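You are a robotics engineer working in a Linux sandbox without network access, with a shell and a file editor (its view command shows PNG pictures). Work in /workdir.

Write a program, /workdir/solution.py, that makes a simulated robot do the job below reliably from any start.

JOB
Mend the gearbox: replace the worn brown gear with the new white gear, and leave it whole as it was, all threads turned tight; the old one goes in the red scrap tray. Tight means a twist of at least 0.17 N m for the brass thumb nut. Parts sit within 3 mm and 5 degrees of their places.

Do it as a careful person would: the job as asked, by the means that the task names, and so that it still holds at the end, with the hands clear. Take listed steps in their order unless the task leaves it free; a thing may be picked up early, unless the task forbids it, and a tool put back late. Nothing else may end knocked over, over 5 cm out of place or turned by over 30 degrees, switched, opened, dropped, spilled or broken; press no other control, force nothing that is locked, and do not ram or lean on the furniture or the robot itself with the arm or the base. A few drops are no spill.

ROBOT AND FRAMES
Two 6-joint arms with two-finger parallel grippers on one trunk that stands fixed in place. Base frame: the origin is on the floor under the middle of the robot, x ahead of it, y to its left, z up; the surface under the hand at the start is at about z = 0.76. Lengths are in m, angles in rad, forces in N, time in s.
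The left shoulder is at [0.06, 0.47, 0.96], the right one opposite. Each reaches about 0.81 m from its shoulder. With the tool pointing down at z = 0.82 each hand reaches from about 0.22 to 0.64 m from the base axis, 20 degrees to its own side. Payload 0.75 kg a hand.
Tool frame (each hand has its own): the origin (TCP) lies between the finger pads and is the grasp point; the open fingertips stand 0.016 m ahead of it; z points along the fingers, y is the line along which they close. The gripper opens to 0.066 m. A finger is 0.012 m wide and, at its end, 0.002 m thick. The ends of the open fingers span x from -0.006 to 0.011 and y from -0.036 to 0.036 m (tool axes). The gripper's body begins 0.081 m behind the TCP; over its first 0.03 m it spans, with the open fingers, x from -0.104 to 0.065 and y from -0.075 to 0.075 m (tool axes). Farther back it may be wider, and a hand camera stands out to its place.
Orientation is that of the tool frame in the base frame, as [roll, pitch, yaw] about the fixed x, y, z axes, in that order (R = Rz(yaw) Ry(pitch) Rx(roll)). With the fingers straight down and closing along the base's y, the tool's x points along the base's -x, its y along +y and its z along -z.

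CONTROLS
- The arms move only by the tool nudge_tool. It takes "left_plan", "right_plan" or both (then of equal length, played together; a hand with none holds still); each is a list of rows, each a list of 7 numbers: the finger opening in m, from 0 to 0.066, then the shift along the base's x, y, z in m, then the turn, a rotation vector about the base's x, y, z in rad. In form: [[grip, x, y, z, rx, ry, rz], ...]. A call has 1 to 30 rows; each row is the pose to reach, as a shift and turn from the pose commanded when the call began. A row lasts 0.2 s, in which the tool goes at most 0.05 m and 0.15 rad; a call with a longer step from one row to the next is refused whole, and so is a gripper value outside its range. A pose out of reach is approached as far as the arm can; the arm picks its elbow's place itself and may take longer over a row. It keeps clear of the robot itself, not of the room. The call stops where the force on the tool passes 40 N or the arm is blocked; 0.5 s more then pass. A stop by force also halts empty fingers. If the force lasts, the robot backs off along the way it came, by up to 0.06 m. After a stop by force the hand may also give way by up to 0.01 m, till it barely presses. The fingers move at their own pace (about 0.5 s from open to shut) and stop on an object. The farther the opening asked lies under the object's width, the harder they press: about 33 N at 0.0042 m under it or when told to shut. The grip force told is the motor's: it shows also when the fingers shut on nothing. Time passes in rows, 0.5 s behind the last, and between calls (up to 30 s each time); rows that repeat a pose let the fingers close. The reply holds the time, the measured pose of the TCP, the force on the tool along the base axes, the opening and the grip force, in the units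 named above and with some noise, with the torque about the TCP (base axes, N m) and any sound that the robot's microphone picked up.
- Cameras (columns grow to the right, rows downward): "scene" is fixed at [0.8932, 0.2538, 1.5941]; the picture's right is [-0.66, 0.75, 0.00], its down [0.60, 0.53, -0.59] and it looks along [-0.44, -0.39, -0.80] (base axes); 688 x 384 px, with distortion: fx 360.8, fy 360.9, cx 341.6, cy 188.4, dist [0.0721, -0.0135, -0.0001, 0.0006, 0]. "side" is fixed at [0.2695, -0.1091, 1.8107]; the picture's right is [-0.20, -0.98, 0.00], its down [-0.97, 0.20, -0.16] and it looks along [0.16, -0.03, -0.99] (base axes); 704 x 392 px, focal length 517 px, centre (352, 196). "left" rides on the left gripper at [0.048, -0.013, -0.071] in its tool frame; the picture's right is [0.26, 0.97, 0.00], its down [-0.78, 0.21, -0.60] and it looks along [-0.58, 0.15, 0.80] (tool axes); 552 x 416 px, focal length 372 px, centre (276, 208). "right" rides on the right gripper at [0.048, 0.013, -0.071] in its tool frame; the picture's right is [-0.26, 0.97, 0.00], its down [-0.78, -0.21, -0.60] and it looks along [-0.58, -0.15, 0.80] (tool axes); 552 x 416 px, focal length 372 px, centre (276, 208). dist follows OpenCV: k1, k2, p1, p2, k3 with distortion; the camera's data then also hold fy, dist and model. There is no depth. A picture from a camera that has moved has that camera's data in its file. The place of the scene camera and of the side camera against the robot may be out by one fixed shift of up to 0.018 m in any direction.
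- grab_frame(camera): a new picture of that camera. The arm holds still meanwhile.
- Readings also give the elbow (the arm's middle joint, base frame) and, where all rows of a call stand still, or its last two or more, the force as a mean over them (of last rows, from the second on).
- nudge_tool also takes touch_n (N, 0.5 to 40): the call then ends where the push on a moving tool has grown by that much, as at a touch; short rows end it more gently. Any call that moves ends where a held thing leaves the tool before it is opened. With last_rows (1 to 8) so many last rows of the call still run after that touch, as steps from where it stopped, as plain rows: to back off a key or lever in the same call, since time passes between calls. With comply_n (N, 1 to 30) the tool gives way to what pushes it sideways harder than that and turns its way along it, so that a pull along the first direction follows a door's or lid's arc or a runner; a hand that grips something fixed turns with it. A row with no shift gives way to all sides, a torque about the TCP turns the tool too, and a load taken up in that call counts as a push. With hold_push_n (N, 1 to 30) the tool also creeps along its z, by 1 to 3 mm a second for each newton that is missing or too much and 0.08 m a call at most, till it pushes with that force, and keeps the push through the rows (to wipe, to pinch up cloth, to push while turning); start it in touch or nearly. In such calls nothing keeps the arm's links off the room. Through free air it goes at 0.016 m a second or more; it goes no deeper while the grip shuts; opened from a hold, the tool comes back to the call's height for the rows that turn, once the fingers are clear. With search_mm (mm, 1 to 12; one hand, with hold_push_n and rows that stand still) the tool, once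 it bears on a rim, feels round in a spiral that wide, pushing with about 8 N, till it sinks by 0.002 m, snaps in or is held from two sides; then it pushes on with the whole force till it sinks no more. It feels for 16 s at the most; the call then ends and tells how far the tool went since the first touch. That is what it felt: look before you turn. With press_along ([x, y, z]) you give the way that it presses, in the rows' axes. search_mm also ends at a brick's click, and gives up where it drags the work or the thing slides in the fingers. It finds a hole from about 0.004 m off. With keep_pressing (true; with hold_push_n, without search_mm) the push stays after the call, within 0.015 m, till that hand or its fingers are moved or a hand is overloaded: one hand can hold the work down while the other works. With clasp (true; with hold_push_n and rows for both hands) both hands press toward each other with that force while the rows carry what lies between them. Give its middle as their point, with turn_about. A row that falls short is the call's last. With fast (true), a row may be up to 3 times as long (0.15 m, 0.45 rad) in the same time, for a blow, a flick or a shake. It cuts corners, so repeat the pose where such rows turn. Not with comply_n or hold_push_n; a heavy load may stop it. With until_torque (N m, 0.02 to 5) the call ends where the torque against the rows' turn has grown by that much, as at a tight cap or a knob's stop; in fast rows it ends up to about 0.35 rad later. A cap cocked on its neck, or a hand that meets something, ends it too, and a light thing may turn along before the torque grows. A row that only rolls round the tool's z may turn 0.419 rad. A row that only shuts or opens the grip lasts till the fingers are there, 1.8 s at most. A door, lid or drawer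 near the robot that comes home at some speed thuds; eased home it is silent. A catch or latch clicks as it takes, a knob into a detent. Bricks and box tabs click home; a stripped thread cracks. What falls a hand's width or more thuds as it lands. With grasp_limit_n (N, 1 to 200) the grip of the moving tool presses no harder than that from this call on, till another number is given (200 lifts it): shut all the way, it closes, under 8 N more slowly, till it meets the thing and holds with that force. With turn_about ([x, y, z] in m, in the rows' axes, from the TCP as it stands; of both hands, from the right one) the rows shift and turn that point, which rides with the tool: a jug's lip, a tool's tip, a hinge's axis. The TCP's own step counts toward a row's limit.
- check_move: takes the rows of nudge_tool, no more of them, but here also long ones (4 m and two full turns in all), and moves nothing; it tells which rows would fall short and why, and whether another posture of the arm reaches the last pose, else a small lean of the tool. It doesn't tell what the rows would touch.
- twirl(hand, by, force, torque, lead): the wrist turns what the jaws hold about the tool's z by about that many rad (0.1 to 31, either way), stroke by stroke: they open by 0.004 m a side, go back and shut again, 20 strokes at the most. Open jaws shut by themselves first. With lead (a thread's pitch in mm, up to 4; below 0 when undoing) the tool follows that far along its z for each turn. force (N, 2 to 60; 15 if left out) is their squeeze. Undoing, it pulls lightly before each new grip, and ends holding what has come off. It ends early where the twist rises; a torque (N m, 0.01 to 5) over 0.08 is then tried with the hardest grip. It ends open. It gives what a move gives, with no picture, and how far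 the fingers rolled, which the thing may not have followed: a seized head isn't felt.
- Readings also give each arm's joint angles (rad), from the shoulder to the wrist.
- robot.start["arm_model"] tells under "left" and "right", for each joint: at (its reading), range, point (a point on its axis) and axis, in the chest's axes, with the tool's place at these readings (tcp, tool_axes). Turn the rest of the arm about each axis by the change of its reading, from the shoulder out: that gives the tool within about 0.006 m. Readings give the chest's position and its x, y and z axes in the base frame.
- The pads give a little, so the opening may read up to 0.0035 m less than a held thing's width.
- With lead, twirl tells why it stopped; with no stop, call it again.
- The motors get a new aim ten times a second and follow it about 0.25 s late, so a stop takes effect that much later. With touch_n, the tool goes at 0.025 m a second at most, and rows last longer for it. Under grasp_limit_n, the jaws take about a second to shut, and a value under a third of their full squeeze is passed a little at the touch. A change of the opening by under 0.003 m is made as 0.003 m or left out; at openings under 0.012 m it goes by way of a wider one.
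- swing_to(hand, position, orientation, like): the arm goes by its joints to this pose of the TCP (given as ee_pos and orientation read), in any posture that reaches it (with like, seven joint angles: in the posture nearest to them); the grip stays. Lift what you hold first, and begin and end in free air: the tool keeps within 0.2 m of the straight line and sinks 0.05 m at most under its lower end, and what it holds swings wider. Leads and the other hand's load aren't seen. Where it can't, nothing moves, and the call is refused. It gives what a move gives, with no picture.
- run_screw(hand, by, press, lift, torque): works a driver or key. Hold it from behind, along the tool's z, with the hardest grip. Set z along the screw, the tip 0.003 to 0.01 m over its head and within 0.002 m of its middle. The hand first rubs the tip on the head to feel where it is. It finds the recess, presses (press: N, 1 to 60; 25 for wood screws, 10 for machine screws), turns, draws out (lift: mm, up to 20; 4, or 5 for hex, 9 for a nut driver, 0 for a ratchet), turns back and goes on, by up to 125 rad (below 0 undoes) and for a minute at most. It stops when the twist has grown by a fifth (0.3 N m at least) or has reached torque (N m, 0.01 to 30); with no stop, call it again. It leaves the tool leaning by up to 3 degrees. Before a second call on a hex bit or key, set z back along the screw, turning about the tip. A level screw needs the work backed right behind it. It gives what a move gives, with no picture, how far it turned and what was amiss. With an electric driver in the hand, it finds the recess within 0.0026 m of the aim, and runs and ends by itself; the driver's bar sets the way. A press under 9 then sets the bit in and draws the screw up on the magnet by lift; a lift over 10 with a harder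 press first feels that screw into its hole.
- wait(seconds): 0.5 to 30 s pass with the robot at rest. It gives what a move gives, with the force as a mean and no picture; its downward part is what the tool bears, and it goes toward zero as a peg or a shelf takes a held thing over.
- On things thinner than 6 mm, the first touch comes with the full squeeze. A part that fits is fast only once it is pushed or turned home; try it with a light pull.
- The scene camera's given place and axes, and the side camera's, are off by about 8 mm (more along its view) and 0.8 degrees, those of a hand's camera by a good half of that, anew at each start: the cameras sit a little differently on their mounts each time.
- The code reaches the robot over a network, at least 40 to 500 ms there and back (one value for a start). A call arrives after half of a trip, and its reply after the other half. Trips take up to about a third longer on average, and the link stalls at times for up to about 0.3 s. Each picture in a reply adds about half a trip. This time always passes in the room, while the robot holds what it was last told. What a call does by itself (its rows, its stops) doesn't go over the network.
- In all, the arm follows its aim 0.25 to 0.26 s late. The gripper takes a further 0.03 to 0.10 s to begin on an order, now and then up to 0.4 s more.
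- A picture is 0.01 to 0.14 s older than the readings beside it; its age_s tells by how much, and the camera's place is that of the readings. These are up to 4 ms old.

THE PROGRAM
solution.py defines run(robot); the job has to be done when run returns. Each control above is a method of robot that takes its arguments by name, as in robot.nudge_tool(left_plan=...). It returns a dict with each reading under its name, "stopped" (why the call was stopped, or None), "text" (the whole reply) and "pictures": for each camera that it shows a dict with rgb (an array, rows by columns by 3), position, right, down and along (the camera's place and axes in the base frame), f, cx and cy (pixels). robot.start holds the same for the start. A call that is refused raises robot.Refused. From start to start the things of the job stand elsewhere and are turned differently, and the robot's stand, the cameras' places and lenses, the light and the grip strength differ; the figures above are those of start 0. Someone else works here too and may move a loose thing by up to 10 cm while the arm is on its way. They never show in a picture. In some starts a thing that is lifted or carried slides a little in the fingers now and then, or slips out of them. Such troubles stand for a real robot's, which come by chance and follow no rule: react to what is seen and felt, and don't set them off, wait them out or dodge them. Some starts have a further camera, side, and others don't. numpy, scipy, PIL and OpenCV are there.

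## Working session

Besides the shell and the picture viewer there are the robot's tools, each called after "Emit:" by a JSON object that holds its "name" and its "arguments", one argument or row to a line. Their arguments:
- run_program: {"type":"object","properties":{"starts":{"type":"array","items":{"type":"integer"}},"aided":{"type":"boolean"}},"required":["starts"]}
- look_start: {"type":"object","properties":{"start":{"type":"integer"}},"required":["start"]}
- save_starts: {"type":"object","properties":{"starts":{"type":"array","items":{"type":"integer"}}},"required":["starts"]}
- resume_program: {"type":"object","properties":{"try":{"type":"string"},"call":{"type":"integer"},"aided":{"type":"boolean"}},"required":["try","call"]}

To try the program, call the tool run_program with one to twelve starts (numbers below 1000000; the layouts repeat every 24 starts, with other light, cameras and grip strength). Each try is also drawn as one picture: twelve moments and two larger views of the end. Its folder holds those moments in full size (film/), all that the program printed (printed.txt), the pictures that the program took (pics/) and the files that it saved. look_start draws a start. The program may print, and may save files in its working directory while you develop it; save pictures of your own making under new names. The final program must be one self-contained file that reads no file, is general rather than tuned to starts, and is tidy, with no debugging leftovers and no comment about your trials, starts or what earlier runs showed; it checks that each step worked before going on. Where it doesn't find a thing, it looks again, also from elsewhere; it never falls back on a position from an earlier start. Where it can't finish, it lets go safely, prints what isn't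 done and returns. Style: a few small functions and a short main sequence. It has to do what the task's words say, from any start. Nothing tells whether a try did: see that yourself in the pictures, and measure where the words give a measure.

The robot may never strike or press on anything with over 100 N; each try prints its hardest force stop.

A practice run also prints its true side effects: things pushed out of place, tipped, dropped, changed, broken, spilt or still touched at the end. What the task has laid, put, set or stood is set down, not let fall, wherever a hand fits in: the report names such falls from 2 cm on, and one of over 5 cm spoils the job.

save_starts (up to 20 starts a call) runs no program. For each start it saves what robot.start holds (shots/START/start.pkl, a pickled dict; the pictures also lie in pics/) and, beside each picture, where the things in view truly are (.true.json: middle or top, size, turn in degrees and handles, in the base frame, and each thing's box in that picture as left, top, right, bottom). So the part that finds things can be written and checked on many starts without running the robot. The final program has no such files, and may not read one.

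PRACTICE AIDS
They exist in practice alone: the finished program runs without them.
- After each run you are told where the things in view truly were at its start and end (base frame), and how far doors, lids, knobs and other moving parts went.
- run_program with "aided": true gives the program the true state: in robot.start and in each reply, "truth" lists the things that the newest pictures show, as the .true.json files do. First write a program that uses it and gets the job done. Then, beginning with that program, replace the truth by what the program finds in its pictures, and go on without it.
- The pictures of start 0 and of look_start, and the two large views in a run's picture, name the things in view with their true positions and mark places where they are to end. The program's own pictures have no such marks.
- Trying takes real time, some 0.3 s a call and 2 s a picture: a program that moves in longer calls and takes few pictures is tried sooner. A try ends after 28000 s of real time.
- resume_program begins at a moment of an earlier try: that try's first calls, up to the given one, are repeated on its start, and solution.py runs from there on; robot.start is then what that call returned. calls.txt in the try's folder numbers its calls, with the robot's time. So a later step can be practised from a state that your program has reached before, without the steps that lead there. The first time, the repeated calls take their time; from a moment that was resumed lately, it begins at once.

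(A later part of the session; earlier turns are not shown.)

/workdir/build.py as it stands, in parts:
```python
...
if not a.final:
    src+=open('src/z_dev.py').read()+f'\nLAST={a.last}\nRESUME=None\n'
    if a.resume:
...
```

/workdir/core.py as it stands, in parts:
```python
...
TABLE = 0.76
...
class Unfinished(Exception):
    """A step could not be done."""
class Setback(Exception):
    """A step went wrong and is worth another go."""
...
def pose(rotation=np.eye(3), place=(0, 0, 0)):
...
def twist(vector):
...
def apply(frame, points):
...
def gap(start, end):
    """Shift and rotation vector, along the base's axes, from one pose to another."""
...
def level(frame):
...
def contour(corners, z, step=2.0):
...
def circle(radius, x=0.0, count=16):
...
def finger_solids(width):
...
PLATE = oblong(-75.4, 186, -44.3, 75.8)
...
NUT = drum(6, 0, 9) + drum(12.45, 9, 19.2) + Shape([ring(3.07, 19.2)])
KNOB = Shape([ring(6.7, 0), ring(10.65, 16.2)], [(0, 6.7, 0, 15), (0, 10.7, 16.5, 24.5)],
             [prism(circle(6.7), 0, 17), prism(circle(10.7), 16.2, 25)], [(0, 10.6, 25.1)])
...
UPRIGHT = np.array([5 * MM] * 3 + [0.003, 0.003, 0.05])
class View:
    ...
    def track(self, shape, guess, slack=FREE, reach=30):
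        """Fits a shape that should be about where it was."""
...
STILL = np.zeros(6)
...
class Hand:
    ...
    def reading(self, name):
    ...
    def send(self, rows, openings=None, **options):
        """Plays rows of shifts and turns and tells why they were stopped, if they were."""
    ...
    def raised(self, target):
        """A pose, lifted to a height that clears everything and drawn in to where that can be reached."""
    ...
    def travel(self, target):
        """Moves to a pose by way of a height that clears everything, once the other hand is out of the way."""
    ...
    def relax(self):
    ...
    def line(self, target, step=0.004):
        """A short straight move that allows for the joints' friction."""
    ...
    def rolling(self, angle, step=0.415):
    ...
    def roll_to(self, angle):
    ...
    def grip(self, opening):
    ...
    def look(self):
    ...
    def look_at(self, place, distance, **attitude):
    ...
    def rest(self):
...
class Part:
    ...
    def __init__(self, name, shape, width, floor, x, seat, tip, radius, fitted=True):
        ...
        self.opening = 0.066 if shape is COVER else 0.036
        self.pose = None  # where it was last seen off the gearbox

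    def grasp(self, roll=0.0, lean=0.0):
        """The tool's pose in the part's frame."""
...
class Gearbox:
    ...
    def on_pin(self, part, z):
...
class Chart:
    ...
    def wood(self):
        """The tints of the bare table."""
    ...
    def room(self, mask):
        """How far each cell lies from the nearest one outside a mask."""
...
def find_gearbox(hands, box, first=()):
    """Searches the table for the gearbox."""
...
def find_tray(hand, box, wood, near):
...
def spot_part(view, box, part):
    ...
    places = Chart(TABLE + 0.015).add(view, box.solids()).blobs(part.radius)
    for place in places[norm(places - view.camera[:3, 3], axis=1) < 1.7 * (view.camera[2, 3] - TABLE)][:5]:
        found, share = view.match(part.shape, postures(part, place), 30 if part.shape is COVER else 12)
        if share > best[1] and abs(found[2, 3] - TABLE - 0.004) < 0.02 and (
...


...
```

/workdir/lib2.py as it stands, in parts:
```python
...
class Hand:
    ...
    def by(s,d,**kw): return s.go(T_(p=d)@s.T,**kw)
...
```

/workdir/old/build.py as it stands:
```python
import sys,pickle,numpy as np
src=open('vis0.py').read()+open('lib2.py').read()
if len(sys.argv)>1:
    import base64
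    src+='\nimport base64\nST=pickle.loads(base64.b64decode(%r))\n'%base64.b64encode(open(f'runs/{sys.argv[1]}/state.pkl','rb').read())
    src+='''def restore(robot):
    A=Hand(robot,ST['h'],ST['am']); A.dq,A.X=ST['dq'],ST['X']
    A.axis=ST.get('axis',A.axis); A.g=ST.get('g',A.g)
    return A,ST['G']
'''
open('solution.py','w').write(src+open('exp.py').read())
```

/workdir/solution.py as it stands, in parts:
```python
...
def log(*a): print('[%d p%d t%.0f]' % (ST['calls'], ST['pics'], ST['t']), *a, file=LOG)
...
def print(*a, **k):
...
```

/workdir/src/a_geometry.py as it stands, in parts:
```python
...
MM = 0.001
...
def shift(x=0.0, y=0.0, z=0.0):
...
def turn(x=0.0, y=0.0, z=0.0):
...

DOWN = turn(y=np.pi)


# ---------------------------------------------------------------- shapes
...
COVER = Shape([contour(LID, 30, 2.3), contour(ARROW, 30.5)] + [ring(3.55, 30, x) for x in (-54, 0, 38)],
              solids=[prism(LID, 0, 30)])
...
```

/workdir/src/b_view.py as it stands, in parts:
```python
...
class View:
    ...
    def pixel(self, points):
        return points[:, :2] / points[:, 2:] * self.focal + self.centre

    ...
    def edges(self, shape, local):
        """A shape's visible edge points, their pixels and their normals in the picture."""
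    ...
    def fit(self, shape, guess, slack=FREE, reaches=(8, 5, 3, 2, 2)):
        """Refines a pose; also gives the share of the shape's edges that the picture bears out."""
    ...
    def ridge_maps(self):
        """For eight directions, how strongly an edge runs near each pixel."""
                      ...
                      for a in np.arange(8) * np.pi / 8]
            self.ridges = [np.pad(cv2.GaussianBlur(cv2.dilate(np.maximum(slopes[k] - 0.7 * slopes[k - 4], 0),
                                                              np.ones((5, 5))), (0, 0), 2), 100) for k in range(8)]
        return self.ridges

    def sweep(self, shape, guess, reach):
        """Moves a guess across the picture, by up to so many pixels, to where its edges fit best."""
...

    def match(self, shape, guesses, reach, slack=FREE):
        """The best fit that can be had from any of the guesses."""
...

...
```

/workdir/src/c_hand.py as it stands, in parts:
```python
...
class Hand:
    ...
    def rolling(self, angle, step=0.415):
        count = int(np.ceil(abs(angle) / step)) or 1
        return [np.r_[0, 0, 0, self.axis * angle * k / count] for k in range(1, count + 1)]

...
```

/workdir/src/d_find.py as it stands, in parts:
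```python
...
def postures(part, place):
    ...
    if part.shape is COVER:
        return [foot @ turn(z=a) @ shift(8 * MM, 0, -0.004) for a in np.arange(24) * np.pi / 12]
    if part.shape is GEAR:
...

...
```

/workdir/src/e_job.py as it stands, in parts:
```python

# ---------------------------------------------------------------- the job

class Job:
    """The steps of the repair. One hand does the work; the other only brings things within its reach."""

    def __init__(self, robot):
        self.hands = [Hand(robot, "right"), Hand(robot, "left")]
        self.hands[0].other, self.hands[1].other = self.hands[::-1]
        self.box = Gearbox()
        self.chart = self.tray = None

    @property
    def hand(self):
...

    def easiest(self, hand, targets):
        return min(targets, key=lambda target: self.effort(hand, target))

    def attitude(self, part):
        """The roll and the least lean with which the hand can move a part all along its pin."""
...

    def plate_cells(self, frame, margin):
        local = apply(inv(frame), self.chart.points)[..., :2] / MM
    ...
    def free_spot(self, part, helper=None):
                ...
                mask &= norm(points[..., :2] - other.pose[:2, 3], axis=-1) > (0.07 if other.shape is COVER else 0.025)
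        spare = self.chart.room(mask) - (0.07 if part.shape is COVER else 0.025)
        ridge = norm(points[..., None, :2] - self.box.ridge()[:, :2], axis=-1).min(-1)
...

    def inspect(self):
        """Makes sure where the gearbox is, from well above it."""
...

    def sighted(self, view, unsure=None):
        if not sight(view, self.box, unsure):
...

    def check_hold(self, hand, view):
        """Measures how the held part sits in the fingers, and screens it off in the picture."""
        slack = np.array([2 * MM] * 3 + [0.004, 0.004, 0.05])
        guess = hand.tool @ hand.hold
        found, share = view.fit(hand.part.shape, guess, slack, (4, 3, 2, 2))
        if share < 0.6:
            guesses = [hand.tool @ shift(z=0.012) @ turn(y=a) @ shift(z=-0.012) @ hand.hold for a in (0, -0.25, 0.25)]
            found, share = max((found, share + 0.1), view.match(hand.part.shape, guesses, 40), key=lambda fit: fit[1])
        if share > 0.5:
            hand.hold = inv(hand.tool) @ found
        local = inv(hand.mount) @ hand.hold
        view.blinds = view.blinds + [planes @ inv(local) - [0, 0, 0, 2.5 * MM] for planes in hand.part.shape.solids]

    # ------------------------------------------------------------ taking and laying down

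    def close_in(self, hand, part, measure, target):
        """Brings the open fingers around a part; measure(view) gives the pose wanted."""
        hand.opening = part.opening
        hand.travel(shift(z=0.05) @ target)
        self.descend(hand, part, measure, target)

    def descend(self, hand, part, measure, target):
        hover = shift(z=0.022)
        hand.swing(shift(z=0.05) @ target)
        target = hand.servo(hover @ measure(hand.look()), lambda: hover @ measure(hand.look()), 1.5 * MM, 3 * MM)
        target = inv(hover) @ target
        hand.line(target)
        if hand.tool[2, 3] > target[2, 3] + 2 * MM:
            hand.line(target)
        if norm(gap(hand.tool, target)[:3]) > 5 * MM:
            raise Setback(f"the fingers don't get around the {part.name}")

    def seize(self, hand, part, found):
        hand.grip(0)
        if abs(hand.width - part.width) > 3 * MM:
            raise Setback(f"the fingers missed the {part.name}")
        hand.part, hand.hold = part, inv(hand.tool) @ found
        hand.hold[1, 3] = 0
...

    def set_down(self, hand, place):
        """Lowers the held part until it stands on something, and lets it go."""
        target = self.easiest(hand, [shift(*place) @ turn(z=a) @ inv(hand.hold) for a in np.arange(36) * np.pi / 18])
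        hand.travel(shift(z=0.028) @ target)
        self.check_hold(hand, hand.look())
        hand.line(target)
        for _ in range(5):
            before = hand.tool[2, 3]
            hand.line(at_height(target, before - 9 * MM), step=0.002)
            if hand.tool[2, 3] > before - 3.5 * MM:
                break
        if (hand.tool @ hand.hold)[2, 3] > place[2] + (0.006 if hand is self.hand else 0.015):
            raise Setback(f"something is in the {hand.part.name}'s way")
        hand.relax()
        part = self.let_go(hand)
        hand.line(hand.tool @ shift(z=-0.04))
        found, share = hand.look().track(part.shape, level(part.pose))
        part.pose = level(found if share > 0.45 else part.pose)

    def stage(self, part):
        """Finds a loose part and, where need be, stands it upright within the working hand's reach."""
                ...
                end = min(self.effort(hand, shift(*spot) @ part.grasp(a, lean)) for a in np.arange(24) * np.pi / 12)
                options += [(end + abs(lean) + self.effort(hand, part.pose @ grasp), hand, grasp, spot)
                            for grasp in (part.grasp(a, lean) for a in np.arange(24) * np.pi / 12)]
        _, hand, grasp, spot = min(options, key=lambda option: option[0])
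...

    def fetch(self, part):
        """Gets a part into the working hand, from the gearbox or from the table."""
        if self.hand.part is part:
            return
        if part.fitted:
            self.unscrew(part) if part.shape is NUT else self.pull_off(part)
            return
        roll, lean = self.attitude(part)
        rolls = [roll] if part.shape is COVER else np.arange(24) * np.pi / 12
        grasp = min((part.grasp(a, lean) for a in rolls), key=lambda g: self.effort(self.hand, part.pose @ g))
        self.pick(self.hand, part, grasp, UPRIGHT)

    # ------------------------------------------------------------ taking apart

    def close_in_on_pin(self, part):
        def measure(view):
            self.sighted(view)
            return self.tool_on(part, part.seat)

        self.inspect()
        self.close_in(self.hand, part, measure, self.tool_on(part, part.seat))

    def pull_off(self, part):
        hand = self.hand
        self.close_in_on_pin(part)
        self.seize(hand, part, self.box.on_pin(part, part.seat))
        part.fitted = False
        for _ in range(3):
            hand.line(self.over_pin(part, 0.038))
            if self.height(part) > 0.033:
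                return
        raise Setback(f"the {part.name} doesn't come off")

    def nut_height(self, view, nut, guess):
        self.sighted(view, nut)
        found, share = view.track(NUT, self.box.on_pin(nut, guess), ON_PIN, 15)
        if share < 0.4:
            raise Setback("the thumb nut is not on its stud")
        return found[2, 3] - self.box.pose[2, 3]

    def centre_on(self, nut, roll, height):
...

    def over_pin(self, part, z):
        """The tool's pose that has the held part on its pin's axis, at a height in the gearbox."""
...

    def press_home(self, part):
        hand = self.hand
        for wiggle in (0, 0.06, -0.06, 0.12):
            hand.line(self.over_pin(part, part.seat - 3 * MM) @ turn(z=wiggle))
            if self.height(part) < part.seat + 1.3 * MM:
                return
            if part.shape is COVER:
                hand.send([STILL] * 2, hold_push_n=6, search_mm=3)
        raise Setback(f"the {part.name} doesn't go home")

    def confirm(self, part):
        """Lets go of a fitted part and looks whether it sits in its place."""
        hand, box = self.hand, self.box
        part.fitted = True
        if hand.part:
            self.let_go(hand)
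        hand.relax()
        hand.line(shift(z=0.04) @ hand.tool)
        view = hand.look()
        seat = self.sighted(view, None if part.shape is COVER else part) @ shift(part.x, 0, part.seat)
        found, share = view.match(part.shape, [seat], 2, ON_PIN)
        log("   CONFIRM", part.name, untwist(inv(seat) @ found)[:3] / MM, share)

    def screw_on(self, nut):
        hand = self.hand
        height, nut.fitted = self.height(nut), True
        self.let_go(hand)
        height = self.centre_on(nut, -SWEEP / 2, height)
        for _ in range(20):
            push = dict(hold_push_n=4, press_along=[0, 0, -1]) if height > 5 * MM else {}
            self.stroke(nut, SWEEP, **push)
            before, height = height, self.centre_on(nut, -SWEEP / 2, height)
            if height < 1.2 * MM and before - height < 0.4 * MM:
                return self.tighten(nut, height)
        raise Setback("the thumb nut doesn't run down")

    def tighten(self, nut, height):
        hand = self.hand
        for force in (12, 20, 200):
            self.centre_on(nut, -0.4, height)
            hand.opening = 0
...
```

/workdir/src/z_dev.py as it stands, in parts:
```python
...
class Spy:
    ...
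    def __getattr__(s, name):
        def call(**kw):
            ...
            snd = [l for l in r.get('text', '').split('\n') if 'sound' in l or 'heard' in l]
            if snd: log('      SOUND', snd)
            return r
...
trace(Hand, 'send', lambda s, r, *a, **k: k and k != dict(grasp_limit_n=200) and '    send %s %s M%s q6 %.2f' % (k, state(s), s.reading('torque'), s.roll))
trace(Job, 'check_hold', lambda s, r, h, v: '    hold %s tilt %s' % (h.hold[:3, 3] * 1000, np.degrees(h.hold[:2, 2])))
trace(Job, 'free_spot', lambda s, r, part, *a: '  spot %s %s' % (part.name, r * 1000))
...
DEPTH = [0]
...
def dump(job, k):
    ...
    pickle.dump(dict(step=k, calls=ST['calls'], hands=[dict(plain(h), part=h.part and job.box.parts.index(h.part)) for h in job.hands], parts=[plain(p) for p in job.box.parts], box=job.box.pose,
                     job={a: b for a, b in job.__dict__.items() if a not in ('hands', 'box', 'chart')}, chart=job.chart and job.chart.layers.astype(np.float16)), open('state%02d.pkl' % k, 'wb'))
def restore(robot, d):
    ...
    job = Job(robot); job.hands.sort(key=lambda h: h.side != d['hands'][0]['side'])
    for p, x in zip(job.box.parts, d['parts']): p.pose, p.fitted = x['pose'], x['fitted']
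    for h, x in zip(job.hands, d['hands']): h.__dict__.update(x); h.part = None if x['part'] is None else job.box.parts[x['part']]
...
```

View /workdir/v/a.png

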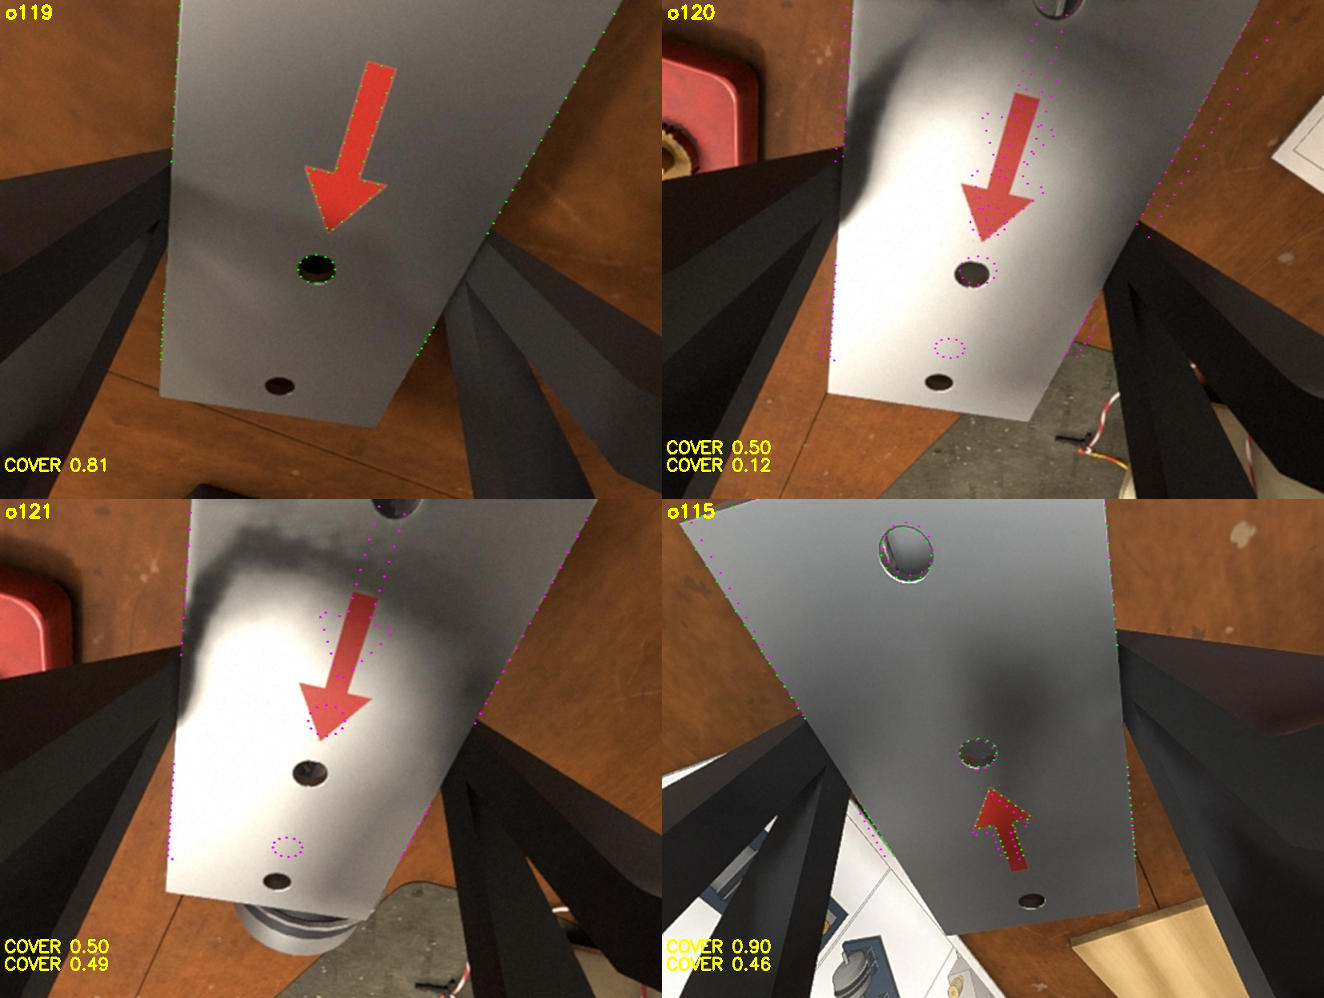

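```bash
cd /workdir && for r in 022_start2 022_start18; do grep TORQUE runs/$r/log.txt | awk '{printf "%s%s", ($6==0? "\n" $5 ": " : " "), $7} END {print ""}'; grep CONFIRM runs/$r/log.txt | cut -c1-90; done;  grep CONFIRM runs/022_start[01]/log.txt | cut -c1-110; grep -h "hold \[" runs/022_start*/log.txt | awk '{print}' | wc -l; python - <<'EOF'
import re,numpy as np
for r in ('2','18','1','0'):
    last=None;step=None
    for l in open(f'/workdir/runs/022_start{r}/log.txt'):
        if 'STEP' in l: step=l.split('STEP')[1][:24]; last=None
        m=re.search(r'hold \[(.*?)\] tilt \[(.*?)\]',l)
        if m:
            h=np.array((m.group(1)+' '+m.group(2)).split(),float)
            if last is not None and abs(h-last).max()>1.2: print(r,step,l.split(']')[0],(h-last).round(1))
            last=h
EOF
sed -n '/^def run\|twirl/p' runs/008_start2/solution.py | head
```

```text
12: -0.106 -0.237 -0.246 -0.217 -0.193 -0.196
20: -0.088 -0.313 -0.323 -0.304 -0.206 -0.216
200: -0.226 -0.334 -0.520 -0.369 -0.349 -0.248
12: -0.191 -0.097 -0.268 -0.280 -0.312 -0.131
20: -0.278 -0.118 -0.300 -0.359 -0.383 -0.309
200: -0.348 -0.220 -0.352 -0.407 -0.419 -0.260
[292 p97 t556]    CONFIRM new gear [ 0.72 -0.04  1.5 ] 0.8444444444444444
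[323 p109 t606]    CONFIRM collar [-0.12 -0.08 -0.92] 0.782051282051282
[350 p119 t651]    CONFIRM cover [-0.04  0.01 -0.  ] 0.819672131147541
[496 p156 t902]    CONFIRM thumb nut [-0.01 -0.56  0.37] 0.8023255813953488
[612 p183 t1102]    CONFIRM thumb nut [ 0.42 -0.27  0.23] 0.8372093023255814

12: -0.022 -0.082 -0.159 -0.217 -0.253 -0.267
20: -0.086 -0.049 -0.281 -0.267 -0.339 -0.327
200: -0.181 -0.156 -0.341 -0.469 -0.549 -0.410
12: -0.073 -0.261 -0.238 -0.189 -0.195 -0.164
20: -0.265 -0.306 -0.285 -0.249 -0.342 -0.145
200: -0.241 -0.433 -0.412 -0.321 -0.263 -0.334
[343 p114 t649]    CONFIRM new gear [ 1.   -0.18  1.59] 0.7028571428571428
[364 p121 t687]    CONFIRM collar [ 0.02 -0.02 -1.07] 0.759493670886076
[392 p131 t738]    CONFIRM cover [0.12 0.03 0.06] 0.7660818713450293
[549 p170 t1021]    CONFIRM thumb nut [0.49 0.27 0.08] 0.7469879518072289
[729 p217 t1333]    CONFIRM thumb nut [0.71 0.26 0.04] 0.7816091954022989
runs/022_start0/log.txt:[341 p114 t664]    CONFIRM new gear [0.4  0.21 1.52] 0.7237569060773481
runs/022_start1/log.txt:[312 p105 t708]    CONFIRM new gear [-0.73 -0.19  1.8 ] 0.6777777777777778
runs/022_start1/log.txt:[337 p114 t760]    CONFIRM collar [ 0.13 -0.12 -1.06] 0.6666666666666666
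147
2  10 put_on cover real 81 [338 p115 t631 [ 1.1 -0.1  1.8 -3.6  0.2]
18  4 take_off thumb nut re [237 p78 t450 [-0.4 -0.1  4.3  1.8 -0.2]
18  11 put_on thumb nut rea [403 p135 t757 [ 0.7  0.  -0.3 -1.6  0.1]
1  9 put_on collar real 86 [325 p110 t734 [-1.2  0.3  1.7  0.1  0. ]
1  10 put_on cover real 93 [352 p120 t792 [ 7.4  0.1  5.9 -0.1 -0. ]
def run(robot):
        A.r=robot.twirl(hand=A.h,by=-6.28,lead=-1.0,force=30); print(A.r['text'][-500:] if k==0 else '',A.r['stopped'],{k:v for k,v in A.r.items() if not k.startswith(('left','right','chest','text','pictures','truth'))}); A.say('twirl',G); A.snap('twirl'); print(thing(dict(truth=A.truth),'brass thumb nut'))
```

```bash
cd /workdir && python - <<'EOF'
p='src/b_view.py'; s=open(p).read()
old=s[s.index('    def sweep('):s.index('    def match(')]
s=s.replace(old,'''    def ridge_score(self, normal, spots):
        """How well edges with these normals lie on the picture's, for any number of sets of their pixels."""
        ways = np.round(np.arctan2(normal[:, 1], normal[:, 0]) * 8 / np.pi).astype(int) % 8
        ridges = self.ridge_maps()
        column, row = np.moveaxis((spots.round().astype(int) + 100).clip(0, np.array(ridges.shape[:0:-1]) - 1), -1, 0)
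        return ridges[ways, row, column].mean(-1)

'''+old+'''    def choose(self, shape, guess, moves):
        """The one among many moves of a guess, in its own frame, whose edges fit best."""
        local = inv(self.camera) @ guess
        points, _, normal = self.edges(shape, local)
        if len(points) < 20:
            return guess
        seen = (local @ moves)[:, :3] @ np.c_[points, np.ones(len(points))].T
        return guess @ moves[self.ridge_score(normal, self.pixel(seen.transpose(0, 2, 1))).argmax()]

''')
s=s.replace('''            self.ridges = [np.pad(cv2.GaussianBlur(cv2.dilate(np.maximum(slopes[k] - 0.7 * slopes[k - 4], 0),
                                                              np.ones((5, 5))), (0, 0), 2), 100) for k in range(8)]''','''            peaks = [cv2.dilate(np.maximum(slopes[k] - 0.7 * slopes[k - 4], 0), np.ones((5, 5))) for k in range(8)]
            self.ridges = np.array([np.pad(cv2.GaussianBlur(peak, (0, 0), 2), 100) for peak in peaks])''')
s=s.replace("return points[:, :2] / points[:, 2:] * self.focal + self.centre","return points[..., :2] / points[..., 2:] * self.focal + self.centre")
open(p,'w').write(s)
EOF
python build.py; cat > /tmp/h1.py <<'EOF'
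import sys; sys.path.insert(0,'/workdir')
from tools import *
import glob,time
box=Gearbox(); by={p.name:p for p in box.parts}
HELD=np.array([2*MM]*3+[0.004,0.004,0.05])
def slides(a): return np.array([shift(x*MM,0,(z+12)*MM)@turn(y=a)@shift(z=-12*MM) for x in range(-8,9) for z in range(-4,15)])
SL={a:slides(a) for a in np.arange(-0.36,0.37,0.06)}
def refind(v,shape,tool,hold):
    guess=tool@hold
    best=v.fit(shape,guess,HELD,(4,3,2,2)); s0=best[1]; merit=s0+0.06
    for a,sl in SL.items():
        g=v.choose(shape,guess,inv(hold)@sl@hold)
        f,s=v.fit(shape,g,HELD*[1,1,1,1,1,1] if shape is not COVER else HELD*[1,1,1,1,5,1],(4,3,2,2))
        if s-0.3*abs(a)>merit: merit=s-0.3*abs(a); best=f,s
    return inv(tool)@best[0],best[1],s0
rng=np.random.default_rng(0)
for run in sys.argv[1:]:
    for f in sorted(glob.glob(f'/workdir/runs/{run}/v*.pkl')):
        n=int(f[-7:-4]); v,d=load(run,n)
        if not d['part'] or n%2: continue
        shape=by[d['part']].shape; t=time.time()
        h,s,s0=refind(v,shape,d['tool'],d['hold'])
        pert=inv(shift(rng.uniform(-4,4)*MM,0,(rng.uniform(0,9)+12)*MM)@turn(y=rng.choice([0,rng.uniform(-.25,.25)]))@shift(z=-.012))
        h2,s2,_=refind(v,shape,d['tool'],pert@h)
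        dd=lambda a,b: np.r_[(a[:3,3]-b[:3,3])*1000,np.degrees(a[:2,2]-b[:2,2])].round(1)
        print(run,n,d['part'],'%.2f->%.2f'%(s0,s),dd(h,d['hold']),'| %.2f'%s2,dd(h2,h),'%.1fs'%((time.time()-t)/2))
EOF
cd /workdir && python /tmp/h1.py 022_start1 022_start18 | cut -c4-
```

```text
_start1 26 knob 0.69->0.69 [ 0.3  0.1 -0.3  0.1 -0. ] | 0.69 [-0.  -0.  -0.   0.1 -0. ] 0.2s
_start1 50 thumb nut 0.92->0.92 [ 0.   0.   0.2 -0.2  0.1] | 0.92 [ 0.1 -0.  -0.  -0.2  0.1] 0.1s
_start1 72 thumb nut 0.83->0.83 [ 0.4 -0.2 -0.5 -0.1  0.1] | 0.85 [ 0.  -0.  -0.  -0.1  0.1] 0.1s
_start1 78 cover 0.57->0.57 [ 0.2  0.2 -0.1  0.   0.1] | 0.68 [ 0.5  0.1 -0.1 -0.6 -0.3] 0.1s
_start1 84 collar 0.55->0.55 [-0.4  0.2  0.2 -0.   0. ] | 0.57 [-0.   0.   0.1 -0.   0. ] 0.1s
_start1 92 worn gear 0.65->0.65 [ 1.  -0.1 -0.8  0.1 -0. ] | 0.64 [ 0.1 -0.  -0.2  0.2 -0. ] 0.1s
_start1 100 new gear 0.85->0.85 [-0.1  0.1  0.2 -0.   0. ] | 0.86 [ 0. -0. -0. -0.  0.] 0.1s
_start1 102 new gear 0.80->0.80 [-0.1 -0.   0.1 -0.   0. ] | 0.81 [ 0. -0. -0.  0.  0.] 0.1s
_start1 104 new gear 0.81->0.81 [ 0.  -0.  -0.1 -0.   0. ] | 0.81 [ 0.3  0.   0.2 -1.3  0. ] 0.1s
_start1 110 collar 0.78->0.78 [-1.2  0.3  1.7  0.1  0. ] | 0.76 [-0.1  0.   0.2  0.1  0. ] 0.1s
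_start1 112 collar 0.65->0.65 [-0.2 -0.1  0.2  0.2  0. ] | 0.65 [-0.1  0.   0.1  0.1  0. ] 0.1s
_start1 120 cover 0.12->0.83 [-6.3  0.1  5.9 -0.2 -0.1] | 0.88 [-0.   0.  -0.   0.  -0.1] 0.1s
_start1 122 cover 0.50->0.57 [-8.1  0.  -0.  -0.1  0.1] | 0.83 [-5.7  0.   0.1 -0.  -0.1] 0.1s
_start1 124 cover 0.26->0.55 [-6.9 -0.   0.  -5.5  0. ] | 0.81 [-4.7  0.   0.5 -0.1 -0.1] 0.1s
_start1 126 cover 0.13->0.53 [ -4.2  -0.   -0.3 -11.7   0.1] | 0.84 [-5.   0.   1.1  0.  -0.1] 0.1s
_start1 128 cover 0.13->0.54 [ -2.4   0.   -0.6 -11.7   0.1] | 0.84 [-6.7  0.   1.4 -0.  -0.1] 0.1s
_start1 130 cover 0.11->0.45 [ -0.   -0.   -1.2 -10.8   0. ] | 0.53 [-6.8 -0.   1.3 -0.   0. ] 0.1s
_start1 132 cover 0.10->0.46 [ -1.1  -0.   -1.  -12.9   0.1] | 0.45 [-0.1 -0.   0.  -0.   0.1] 0.1s
_start1 134 cover 0.10->0.48 [ -1.1  -0.   -1.  -12.9   0. ] | 0.56 [-9.7  0.   2.2 -0.1 -0. ] 0.1s
_start1 136 cover 0.09->0.42 [  0.5  -0.   -1.4 -12.9  -0. ] | 0.56 [-11.4   0.    2.7  -0.   -0. ] 0.1s
_start18 22 new gear 0.85->0.85 [-0.5 -0.2 -0.  -0.   0.1] | 0.87 [ 0.  -0.  -0.  -0.   0.1] 0.1s
_start18 30 knob 0.80->0.80 [-0.  -0.1  0.1  0.  -0. ] | 0.80 [-0.  0.  0.  0. -0.] 0.2s
_start18 46 thumb nut 0.78->0.78 [ 0.3 -0.  -0.2 -0.1 -0. ] | 0.83 [ 0.4  0.  -0.3 -1.2 -0. ] 0.1s
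_start18 78 thumb nut 0.68->0.68 [ 0.   0.   0.3 -0.  -0. ] | 0.76 [ 2.2  0.1 -2.5 -1.9  0. ] 0.1s
_start18 86 cover 0.93->0.93 [-0.1  0.1  0.1  0.   0. ] | 0.93 [ 0. -0. -0.  0.  0.] 0.1s
_start18 92 collar 0.73->0.73 [ 0.1 -0.1  0.  -0.1  0. ] | 0.69 [ 0.4  0.  -0.4 -1.3  0. ] 0.1s
_start18 102 worn gear 0.48->0.48 [ 0.  -0.1  0.2 -0.   0. ] | 0.47 [ 3.6  0.3 -3.9 -3.3  0. ] 0.1s
_start18 108 new gear 0.86->0.86 [-0.7 -0.   1.  -0.   0. ] | 0.86 [ 0.1 -0.  -0.  -0.2  0. ] 0.1s
_start18 110 new gear 0.79->0.79 [ 0.1  0.  -0.2 -0.   0. ] | 0.79 [-0.  0.  0. -0. -0.] 0.1s
_start18 112 new gear 0.84->0.84 [-0.  0.  0. -0. -0.] | 0.83 [-0.  0.  0. -0. -0.] 0.1s
_start18 118 collar 0.87->0.87 [-0.2 -0.   0.5 -0.2  0. ] | 0.87 [ 0.6  0.  -0.6 -1.3  0. ] 0.1s
_start18 120 collar 0.83->0.83 [ 0.  -0.  -0.  -0.   0.1] | 0.83 [ 0. -0. -0. -0.  0.] 0.1s
_start18 126 cover 0.92->0.92 [ 0.2 -0.   0.1 -0.2 -0. ] | 0.90 [ 0.  0. -0. -0. -0.] 0.1s
_start18 128 cover 0.91->0.91 [ 0. -0.  0. -0.  0.] | 0.91 [-0. -0.  0.  0.  0.] 0.1s
_start18 130 cover 0.93->0.93 [-0. -0.  0.  0.  0.] | 0.93 [-0. -0. -0.  0.  0.] 0.1s
_start18 134 thumb nut 0.74->0.74 [ 0.2  0.   0.  -0.1 -0. ] | 0.71 [ 0.4  0.  -0.4 -0.6 -0. ] 0.1s
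_start18 136 thumb nut 0.80->0.80 [ 0.  0. -0. -0. -0.] | 0.80 [ 0.1  0.  -0.1 -0.2 -0. ] 0.1s
_start18 138 thumb nut 0.75->0.75 [ 0.  0. -0.  0. -0.] | 0.74 [-0.   0.   0.1  0.  -0. ] 0.1s
_start18 174 thumb nut 0.70->0.70 [-0.2 -0.1  0.7 -0.1 -0. ] | 0.69 [ 0.1  0.  -0.1 -0.1 -0. ] 0.1s
_start18 176 thumb nut 0.80->0.80 [ 0.1  0.  -0.1 -0.1 -0. ] | 0.77 [ 0.2  0.  -0.1 -0.4 -0. ] 0.1s
_start18 178 thumb nut 0.82->0.82 [ 0.   0.  -0.  -0.1 -0. ] | 0.78 [ 0.2  0.  -0.1 -0.4  0. ] 0.1s
```

```bash
cd /workdir && cp src/e_job.py old/e_job_022.py && python - <<'EOF'
p='src/e_job.py'; s=open(p).read()
def between(a,b): return s[s.index(a):s.index(b)]

s=s.replace('''# ---------------------------------------------------------------- the job

class Job:''','''# ---------------------------------------------------------------- the job

SWEEP = 5.39  # the longest roll of the wrist
PITCH = 1 * MM
TIGHT = 0.17
ON_PIN = np.array([1 * MM, 1 * MM, 5 * MM, 0.003, 0.003, 0.05])
HELD = np.array([2 * MM] * 3 + [0.004, 0.004, 0.05])
SLIDES = np.array([shift(x * MM, 0, z * MM) for x in range(-12, 13) for z in range(-10, 15)])


class Job:''')
s=s.replace('''        self.chart = self.tray = None
''','''        self.chart = self.tray = None
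        self.refused, self.blocked, self.faults = robot.Refused, [], []
''')
s=s.replace('''        spare = self.chart.room(mask)''','''        for place in self.blocked:
            mask &= norm(points[..., :2] - place[:2], axis=-1) > 0.03
        spare = self.chart.room(mask)''')

s=s.replace(between('    def inspect(self):','    def sighted('),'''    def inspect(self, unsure=None):
        """Makes sure where the gearbox is, from well above it."""
        hand, box = self.hand, self.box
        hand.opening = 0.066
        view = hand.look_at(box.pose[:3, 3], 0.2)
        found, share = view.track(box.shape(unsure), box.pose, UPRIGHT, 80)
        if share > 0.58:
            box.pose = level(found)
        else:
            find_gearbox([hand], box, [box.pose[:3, 3]])

''')
s=s.replace(between('    def check_hold(','    # ------------------------------------------------------------ taking and laying down'),'''    def check_hold(self, hand, view):
        """Measures how the held part sits in the fingers, and screens it off in the picture."""
        shape, guess = hand.part.shape, hand.tool @ hand.hold
        found, share = view.fit(shape, guess, HELD, (4, 3, 2, 2))
        merit = share + 0.06
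        for angle in np.arange(-0.36, 0.37, 0.06) if share < 0.8 else ():
            moves = inv(hand.hold) @ SLIDES @ shift(z=0.012) @ turn(y=angle) @ shift(z=-0.012) @ hand.hold
            fit = view.fit(shape, view.choose(shape, guess, moves), HELD, (4, 3, 2, 2))
            if fit[1] - 0.3 * abs(angle) > merit:
                (found, share), merit = fit, fit[1] - 0.3 * abs(angle)
        if share > 0.45:
            hand.hold = inv(hand.tool) @ found
        local = inv(hand.mount) @ hand.hold
        view.blinds = view.blinds + [planes @ inv(local) - [0, 0, 0, 2.5 * MM] for planes in shape.solids]

    def on_its_pin(self, part, view, heights):
        """Looks for a part on its pin near these heights, and notes where it is."""
        seat = self.sighted(view, part) @ shift(part.x)
        found, share = view.match(part.shape, [seat @ shift(z=z) for z in heights], 4, ON_PIN)
        place = apply(inv(seat), found[:3, 3])
        log("   ON PIN", part.name, place / MM, "%.2f" % share)
        if share < 0.5 or norm(place[:2]) > 3 * MM:
            return False
        part.z = place[2]
        return True

    def locate(self, part):
        """Finds out where a part has got to."""
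        hand = self.hand
        part.fitted = False
        self.inspect(part)
        hand.travel(shift(z=0.03) @ self.tool_on(part, 0.02))
        part.fitted = self.on_its_pin(part, hand.look(), np.arange(part.seat, part.tip, 3 * MM))
        if not part.fitted:
            self.stage(part)

''')

s=s.replace(between('    def set_down(','    def stage('),'''    def set_down(self, hand, place):
        """Lowers the held part until it stands on something, and lets it go."""
        hand.travel(shift(z=0.028) @ self.standing(hand, place))
        self.check_hold(hand, hand.look())
        hand.line(shift(z=0.001 if hand is self.hand else 0.008) @ self.standing(hand, place))
        for _ in range(5):
            before = hand.tool[2, 3]
            hand.send([STILL] * 3, hold_push_n=1, press_along=[0, 0, -1])
            if hand.tool[2, 3] > before - 4 * MM:
                break
        if (hand.tool @ hand.hold)[2, 3] > place[2] + (0.006 if hand is self.hand else 0.015):
            self.blocked.append(place)
            raise Setback(f"something is in the {hand.part.name}'s way")
        part = self.let_go(hand)
        hand.line(hand.tool @ shift(z=-0.04))
        found, share = hand.look().track(part.shape, level(part.pose))
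        part.pose = level(found if share > 0.45 else part.pose)

''')
s=s.replace('''    def plate_cells(''','''    def standing(self, hand, place):
        """The easiest pose of the tool that stands the held part upright at a place."""
        return min((shift(*place) @ turn(z=a) @ inv(hand.hold) for a in np.arange(36) * np.pi / 18),
                   key=lambda target: self.effort(hand, target))

    def crowding(self, part, target):
        """How many points of other things lie where the open fingers would be."""
        points = [apply(shift(*self.tray), contour(circle(62), 0)[:, :3]), apply(self.box.pose, contour(PLATE, -79)[:, :3])]
        points += [apply(other.pose, np.vstack(other.shape.edges)[:, :3]) for other in self.box.parts
                   if other is not part and other.pose is not None and not other.fitted]
        points = np.c_[apply(inv(target), np.vstack(points)), np.ones(sum(map(len, points)))]
        return sum((points @ planes.T < 5 * MM).all(1).sum() for planes in finger_solids(part.opening))

    def plate_cells(''')
s=s.replace(between('    def easiest(','    def attitude('),'')
s=s.replace('''                options += [(end + abs(lean) + self.effort(hand, part.pose @ grasp), hand, grasp, spot)
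''','''                options += [(end + abs(lean) + self.pains(hand, part, grasp), hand, grasp, spot)
''')
s=s.replace('''    def plate_cells(''','''    def pains(self, hand, part, grasp):
        return self.effort(hand, part.pose @ grasp) + 0.3 * self.crowding(part, part.pose @ grasp)

    def plate_cells(''')

s=s[:s.index('    def fetch(self, part):')]+'''    def fetch(self, part):
        """Gets a part into the working hand, from the gearbox or from the table."""
        if part.fitted:
            self.unscrew(part) if part.shape is NUT else self.pull_off(part)
            return
        roll, lean = self.attitude(part)
        rolls = [roll] if part.shape is COVER else np.arange(24) * np.pi / 12
        grasp = min((part.grasp(a, lean) for a in rolls), key=lambda grasp: self.pains(self.hand, part, grasp))
        self.pick(self.hand, part, grasp, UPRIGHT)

    # ------------------------------------------------------------ taking apart

    def close_in_on_pin(self, part):
        def measure(view):
            self.sighted(view, None if part.z == part.seat else part)
            return self.tool_on(part, part.z)

        self.inspect(part)
        self.close_in(self.hand, part, measure, self.tool_on(part, part.z))

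    def pull_off(self, part):
        hand = self.hand
        self.close_in_on_pin(part)
        self.seize(hand, part, self.box.on_pin(part, part.z))
        part.fitted = False
        for _ in range(3):
            hand.line(self.over_pin(part, 0.038))
            if self.height(part) > 0.033:
                return
        raise Setback(f"the {part.name} doesn't come off")

    def centre_on(self, nut, roll):
        """Measures a nut's height, rolls the open fingers about it and brings them back if they have strayed."""
        def measure(view):
            if not self.on_its_pin(nut, view, nut.z + np.array([0, -1.5, 1.5]) * MM):
                raise Setback("the thumb nut is not on its stud")
            return self.tool_on(nut, nut.z)

        hand = self.hand
        for _ in range(3):
            if hand.axis is not None:
                hand.relax()
                hand.roll_to(0)
                target = measure(hand.look()) @ turn(z=roll)
                hand.roll_to(roll)
                for _ in range(3):
                    miss = gap(hand.tool, target)
                    log("   NUT %.2f" % (nut.z / MM), miss[:3] / MM, np.degrees(miss[3:]))
                    if norm(miss[:2]) < 3 * MM and abs(miss[2]) < 3 * MM:
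                        return
                    hand.line(target)
                    hand.relax()
            hand.line(shift(z=0.025) @ hand.tool)
            self.descend(hand, nut, measure, self.tool_on(nut, nut.z))
        raise Setback("the fingers don't get around the thumb nut")

    def wrist_twist(self):
        return -self.hand.reading("torque") @ self.hand.tool[:3, 2]

    def stroke(self, nut, angle, squeeze, **options):
        """Grips, turns and opens; tells the twist in the wrist at the end of the turn."""
        hand, rows = self.hand, self.hand.rolling(angle, 0.415 if squeeze < 20 else 0.2)
        hand.send([STILL] + rows + rows[-1:] * 2, [0] * (len(rows) + 3), grasp_limit_n=squeeze, **options)
        felt = self.wrist_twist()
        hand.grip(nut.opening)
        return felt

    def unscrew(self, nut):
        self.close_in_on_pin(nut)
        self.centre_on(nut, 0.55)
        self.stroke(nut, -1.1, 200)
        self.centre_on(nut, SWEEP / 2)
        for _ in range(14):
            before = nut.z
            self.stroke(nut, -SWEEP, 15)
            self.centre_on(nut, SWEEP / 2)
            if nut.z > 5 * MM and nut.z - before < 0.45 * MM and self.lift_nut(nut):
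                return
        raise Setback("the thumb nut doesn't come off")

    def lift_nut(self, nut):
        hand = self.hand
        self.centre_on(nut, 0)
        self.seize(hand, nut, self.box.on_pin(nut, nut.z))
        start = hand.tool
        hand.line(shift(z=0.008) @ start)
        if hand.tool[2, 3] < start[2, 3] + 0.004:
            self.let_go(hand)
            self.centre_on(nut, SWEEP / 2)
            return False
        nut.fitted = False
        hand.line(self.over_pin(nut, 0.024))
        return True

    def take_off(self, part):
        if part.fitted:
            self.fetch(part)
            self.set_down(self.hand, self.free_spot(part))

    def in_tray(self, part):
        self.hand.opening = 0.066
        self.tray = find_tray(self.hand, self.box, self.chart.wood(), self.tray)
        return not part.fitted and norm(part.pose[:2, 3] - self.tray[:2]) < 0.04

    def scrap(self, part):
        if not self.in_tray(part):
            self.fetch(part)
            self.set_down(self.hand, np.r_[self.tray[:2], TABLE + 0.004])
            if not self.in_tray(part):
                raise Setback("the worn gear is not in the tray")

    # ------------------------------------------------------------ putting together

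'''+between('    def over_pin(','    def press_home(')+'''    def press_home(self, part):
        hand = self.hand
        for wiggle in (0, 0.06, -0.06, 0.12):
            hand.line(self.over_pin(part, part.seat - 2 * MM) @ turn(z=wiggle))
            if part.shape is KNOB:
                hand.send([STILL] * 10, hold_push_n=18, press_along=[0, 0, -1])
            if self.height(part) < part.seat + 1.3 * MM:
                return
            if part.shape is COVER:
                hand.send([STILL] * 2, hold_push_n=6, search_mm=3)
        raise Setback(f"the {part.name} doesn't go home")

    def screw_on(self, nut):
        before = np.inf
        for _ in range(16):
            self.centre_on(nut, -SWEEP / 2)
            left = (nut.z - 0.5 * MM) / PITCH * 2 * np.pi
            if left < 1.5:
                return self.tighten(nut)
            push = dict(hold_push_n=2, press_along=[0, 0, -1]) if nut.z > max(5 * MM, before - 0.3 * MM) else {}
            before = nut.z
            self.stroke(nut, min(SWEEP, left), 15, **push)
        raise Setback("the thumb nut doesn't run down")

    def tighten(self, nut):
        """Short strokes with the hardest grip, until the wrist has twice felt more than a tight nut's twist."""
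        idle, felt = [], []
        for _ in range(12):
            self.centre_on(nut, -0.55)
            if len(idle) < 2:
                self.hand.roll_to(0.55)
                idle.append(self.wrist_twist())
                self.hand.roll_to(-0.55)
            felt.append(self.stroke(nut, 1.1, 200))
            log("   TORQUE", np.round(idle, 3), np.round(felt, 3))
            if (np.array(felt[-3:]) - np.mean(idle) > TIGHT + 0.02).sum() > 1:
                return
        self.faults.append("a thumb nut may not be tight")

    def put_on(self, part):
        hand = self.hand
        if part.fitted:
            self.close_in_on_pin(part)
            if part.shape is not NUT:
                self.seize(hand, part, self.box.on_pin(part, part.z))
        else:
            if part.shape is COVER:
                hand.travel(hand.raised(self.tool_on(part, 0.03)))
                self.sighted(hand.look())
            self.fetch(part)
            self.thread_on(part)
        if part.shape is not NUT:
            self.press_home(part)
        part.fitted = True
        if hand.part:
            part.z = self.height(part)
            self.let_go(hand)
        if part.shape is NUT:
            self.screw_on(part)
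        hand.line(shift(z=0.04) @ hand.tool)
        if not self.on_its_pin(part, hand.look(), [part.seat]) or part.z > part.seat + 2.5 * MM:
            raise Setback(f"the {part.name} is not in its place")
        part.z = part.seat

    def withdraw(self):
        for hand in self.hands:
            hand.rest()

    # ------------------------------------------------------------ when things go wrong

    def free_hands(self):
        """Lays down what the hands hold and takes them up from the work."""
        for hand in self.hands:
            if hand.part and hand.width < hand.part.width - 5 * MM:
                self.let_go(hand)
            if hand.part:
                hand.line(shift(z=0.02) @ hand.tool)
                hand.line(hand.raised(hand.tool))
                hand.part.fitted = False
                self.set_down(hand, self.free_spot(hand.part, None if hand is self.hand else hand))
            elif not hand.resting:
                hand.grip(min(0.066, max(0.036, hand.width + 0.01)))
                hand.line(shift(z=0.04) @ hand.tool)

    def attempt(self, step, *parts):
        """Does a step; after a setback it clears up, finds the part anew and has another go."""
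        for go in range(6):
            try:
                if go:
                    self.free_hands()
                    for part in parts if step != self.stage else ():
                        self.locate(part)
                return step(*parts)
            except (Setback, self.refused) as trouble:
                reason = str(trouble)
                print(f"Setback: {reason}")
        raise Unfinished(reason)


def steps(job):
    box = job.box
    off = [box.knob, *box.nuts, box.cover, box.collar]
    return ([(job.prepare,), (job.stage, box.new)]
            + [(job.take_off, part) for part in off] + [(job.scrap, box.worn)]
            + [(job.put_on, part) for part in [box.new] + off[::-1]] + [(job.withdraw,)])


def run(robot):
    job = Job(robot)
    for step, *parts in steps(job):
        job.attempt(step, *parts)
'''
open(p,'w').write(s)

p='src/d_find.py'; s=open(p).read()
s=s.replace('''        self.pose = None  # where it was last seen off the gearbox
''','''        self.pose = None  # where it was last seen off the gearbox
        self.z = self.seat  # and how high it was last seen on its pin
''')
s=s.replace('''    for place in places[norm(places - view.camera[:3, 3], axis=1) < 1.7 * (view.camera[2, 3] - TABLE)][:5]:
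''','''    for other in box.parts:
        if other is not part and other.pose is not None and not other.fitted:
            places = places[norm(places[:, :2] - other.pose[:2, 3], axis=1) > other.radius + 4 * MM]
    for place in places[norm(places - view.camera[:3, 3], axis=1) < 1.7 * (view.camera[2, 3] - TABLE)][:5]:
''')
open(p,'w').write(s)
p='src/z_dev.py'; s=open(p).read()
s=s.replace("p.pose, p.fitted = x['pose'], x['fitted']","p.pose, p.fitted, p.z = x['pose'], x['fitted'], x.get('z', p.z)")
s=s.replace("if a not in ('hands', 'box', 'chart')","if a not in ('hands', 'box', 'chart', 'refused')")
s=s.replace("if snd: log('      SOUND', snd)","if snd: log('      SOUND', snd, [(k, v) for k, v in r.items() if 'heard' in k or 'sound' in k])")
s=s.replace("trace(Job, 'check_hold', lambda s, r, h, v:","""_check = Job.check_hold
def check_hold(s, h, v):
    DEPTH[0] += 1
    try: _check(s, h, v)
    finally: DEPTH[0] -= 1
    b = v.blinds; v.blinds = b[:2]; v.fit(h.part.shape, h.tool @ h.hold, HELD / 10, (2,)); v.blinds = b
Job.check_hold = check_hold
trace(Job, 'check_hold', lambda s, r, h, v:""")
open(p,'w').write(s)
EOF
python build.py && python -c "import solution" && python -m pyflakes core.py 2>/dev/null | head; sed -n '/def stage/,/def fetch/p' src/e_job.py
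```

```text
    def stage(self, part):
        """Finds a loose part and, where need be, stands it upright within the working hand's reach."""
        find_part(self.hands, self.box, part)
        if tilt(part.pose) < 0.15 and self.hand.radius(part.pose[:3, 3]) < 0.535:
            return
        options = []
        for hand in self.hands:
            spot = self.free_spot(part, None if hand is self.hand else hand)
            for lean in np.arange(-0.6, 0.61, 0.15):
                end = min(self.effort(hand, shift(*spot) @ part.grasp(a, lean)) for a in np.arange(24) * np.pi / 12)
                options += [(end + abs(lean) + self.pains(hand, part, grasp), hand, grasp, spot)
                            for grasp in (part.grasp(a, lean) for a in np.arange(24) * np.pi / 12)]
        _, hand, grasp, spot = min(options, key=lambda option: option[0])
        self.pick(hand, part, grasp, FREE)
        self.set_down(hand, spot)

    def fetch(self, part):
```

```bash
cd /workdir && python - <<'EOF'
p='src/e_job.py'; s=open(p).read()
s=s.replace('''        seat = self.sighted(view, part) @ shift(part.x)
''','''        sight(view, self.box, part)
        seat = self.box.on_pin(part, 0)
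''')
s=s.replace('''        part.fitted = False
        self.inspect(part)
        hand.travel''','''        part.fitted = True
        self.inspect(part)
        hand.travel''')
s=s.replace('''        options = []
        for hand in self.hands:
            spot = self.free_spot(part, None if hand is self.hand else hand)
            for lean in np.arange(-0.6, 0.61, 0.15):
                end = min(self.effort(hand, shift(*spot) @ part.grasp(a, lean)) for a in np.arange(24) * np.pi / 12)
                options += [(end + abs(lean) + self.pains(hand, part, grasp), hand, grasp, spot)
                            for grasp in (part.grasp(a, lean) for a in np.arange(24) * np.pi / 12)]
''','''        options = []
        for hand in self.hands:
            spot = self.free_spot(part, None if hand is self.hand else hand)
            for lean in np.arange(-0.6, 0.61, 0.15):
                end = min(self.effort(hand, shift(*spot) @ part.grasp(a, lean)) for a in ROUND)
                options += [(end + abs(lean) + self.pains(hand, part, grasp), hand, grasp, spot)
                            for grasp in (part.grasp(a, lean) for a in ROUND[::12 if part.shape is COVER else 1])]
''')
s=s.replace("rolls = [roll] if part.shape is COVER else np.arange(24) * np.pi / 12","rolls = [roll] if part.shape is COVER else ROUND")
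s=s.replace("for a in np.arange(36) * np.pi / 18),","for a in ROUND),")
open(p,'w').write(s)
p='src/a_geometry.py'; s=open(p).read()
s=s.replace("DOWN = turn(y=np.pi)\n","DOWN = turn(y=np.pi)\nROUND = np.arange(24) * np.pi / 12\n")
open(p,'w').write(s)
p='src/d_find.py'; s=open(p).read()
s=s.replace("for a in np.arange(24) * np.pi / 12]","for a in ROUND]")
open(p,'w').write(s)
p='src/c_hand.py'; s=open(p).read()
s=s.replace('''        return [np.r_[0, 0, 0, self.axis * angle * k / count] for k in range(1, count + 1)]''','''        axis = self.read[:3, 2] if self.axis is None else self.axis
        return [np.r_[0, 0, 0, axis * angle * k / count] for k in range(1, count + 1)]''')
open(p,'w').write(s)
EOF
python build.py && python -c "import solution"
```

```text
(no output)
```

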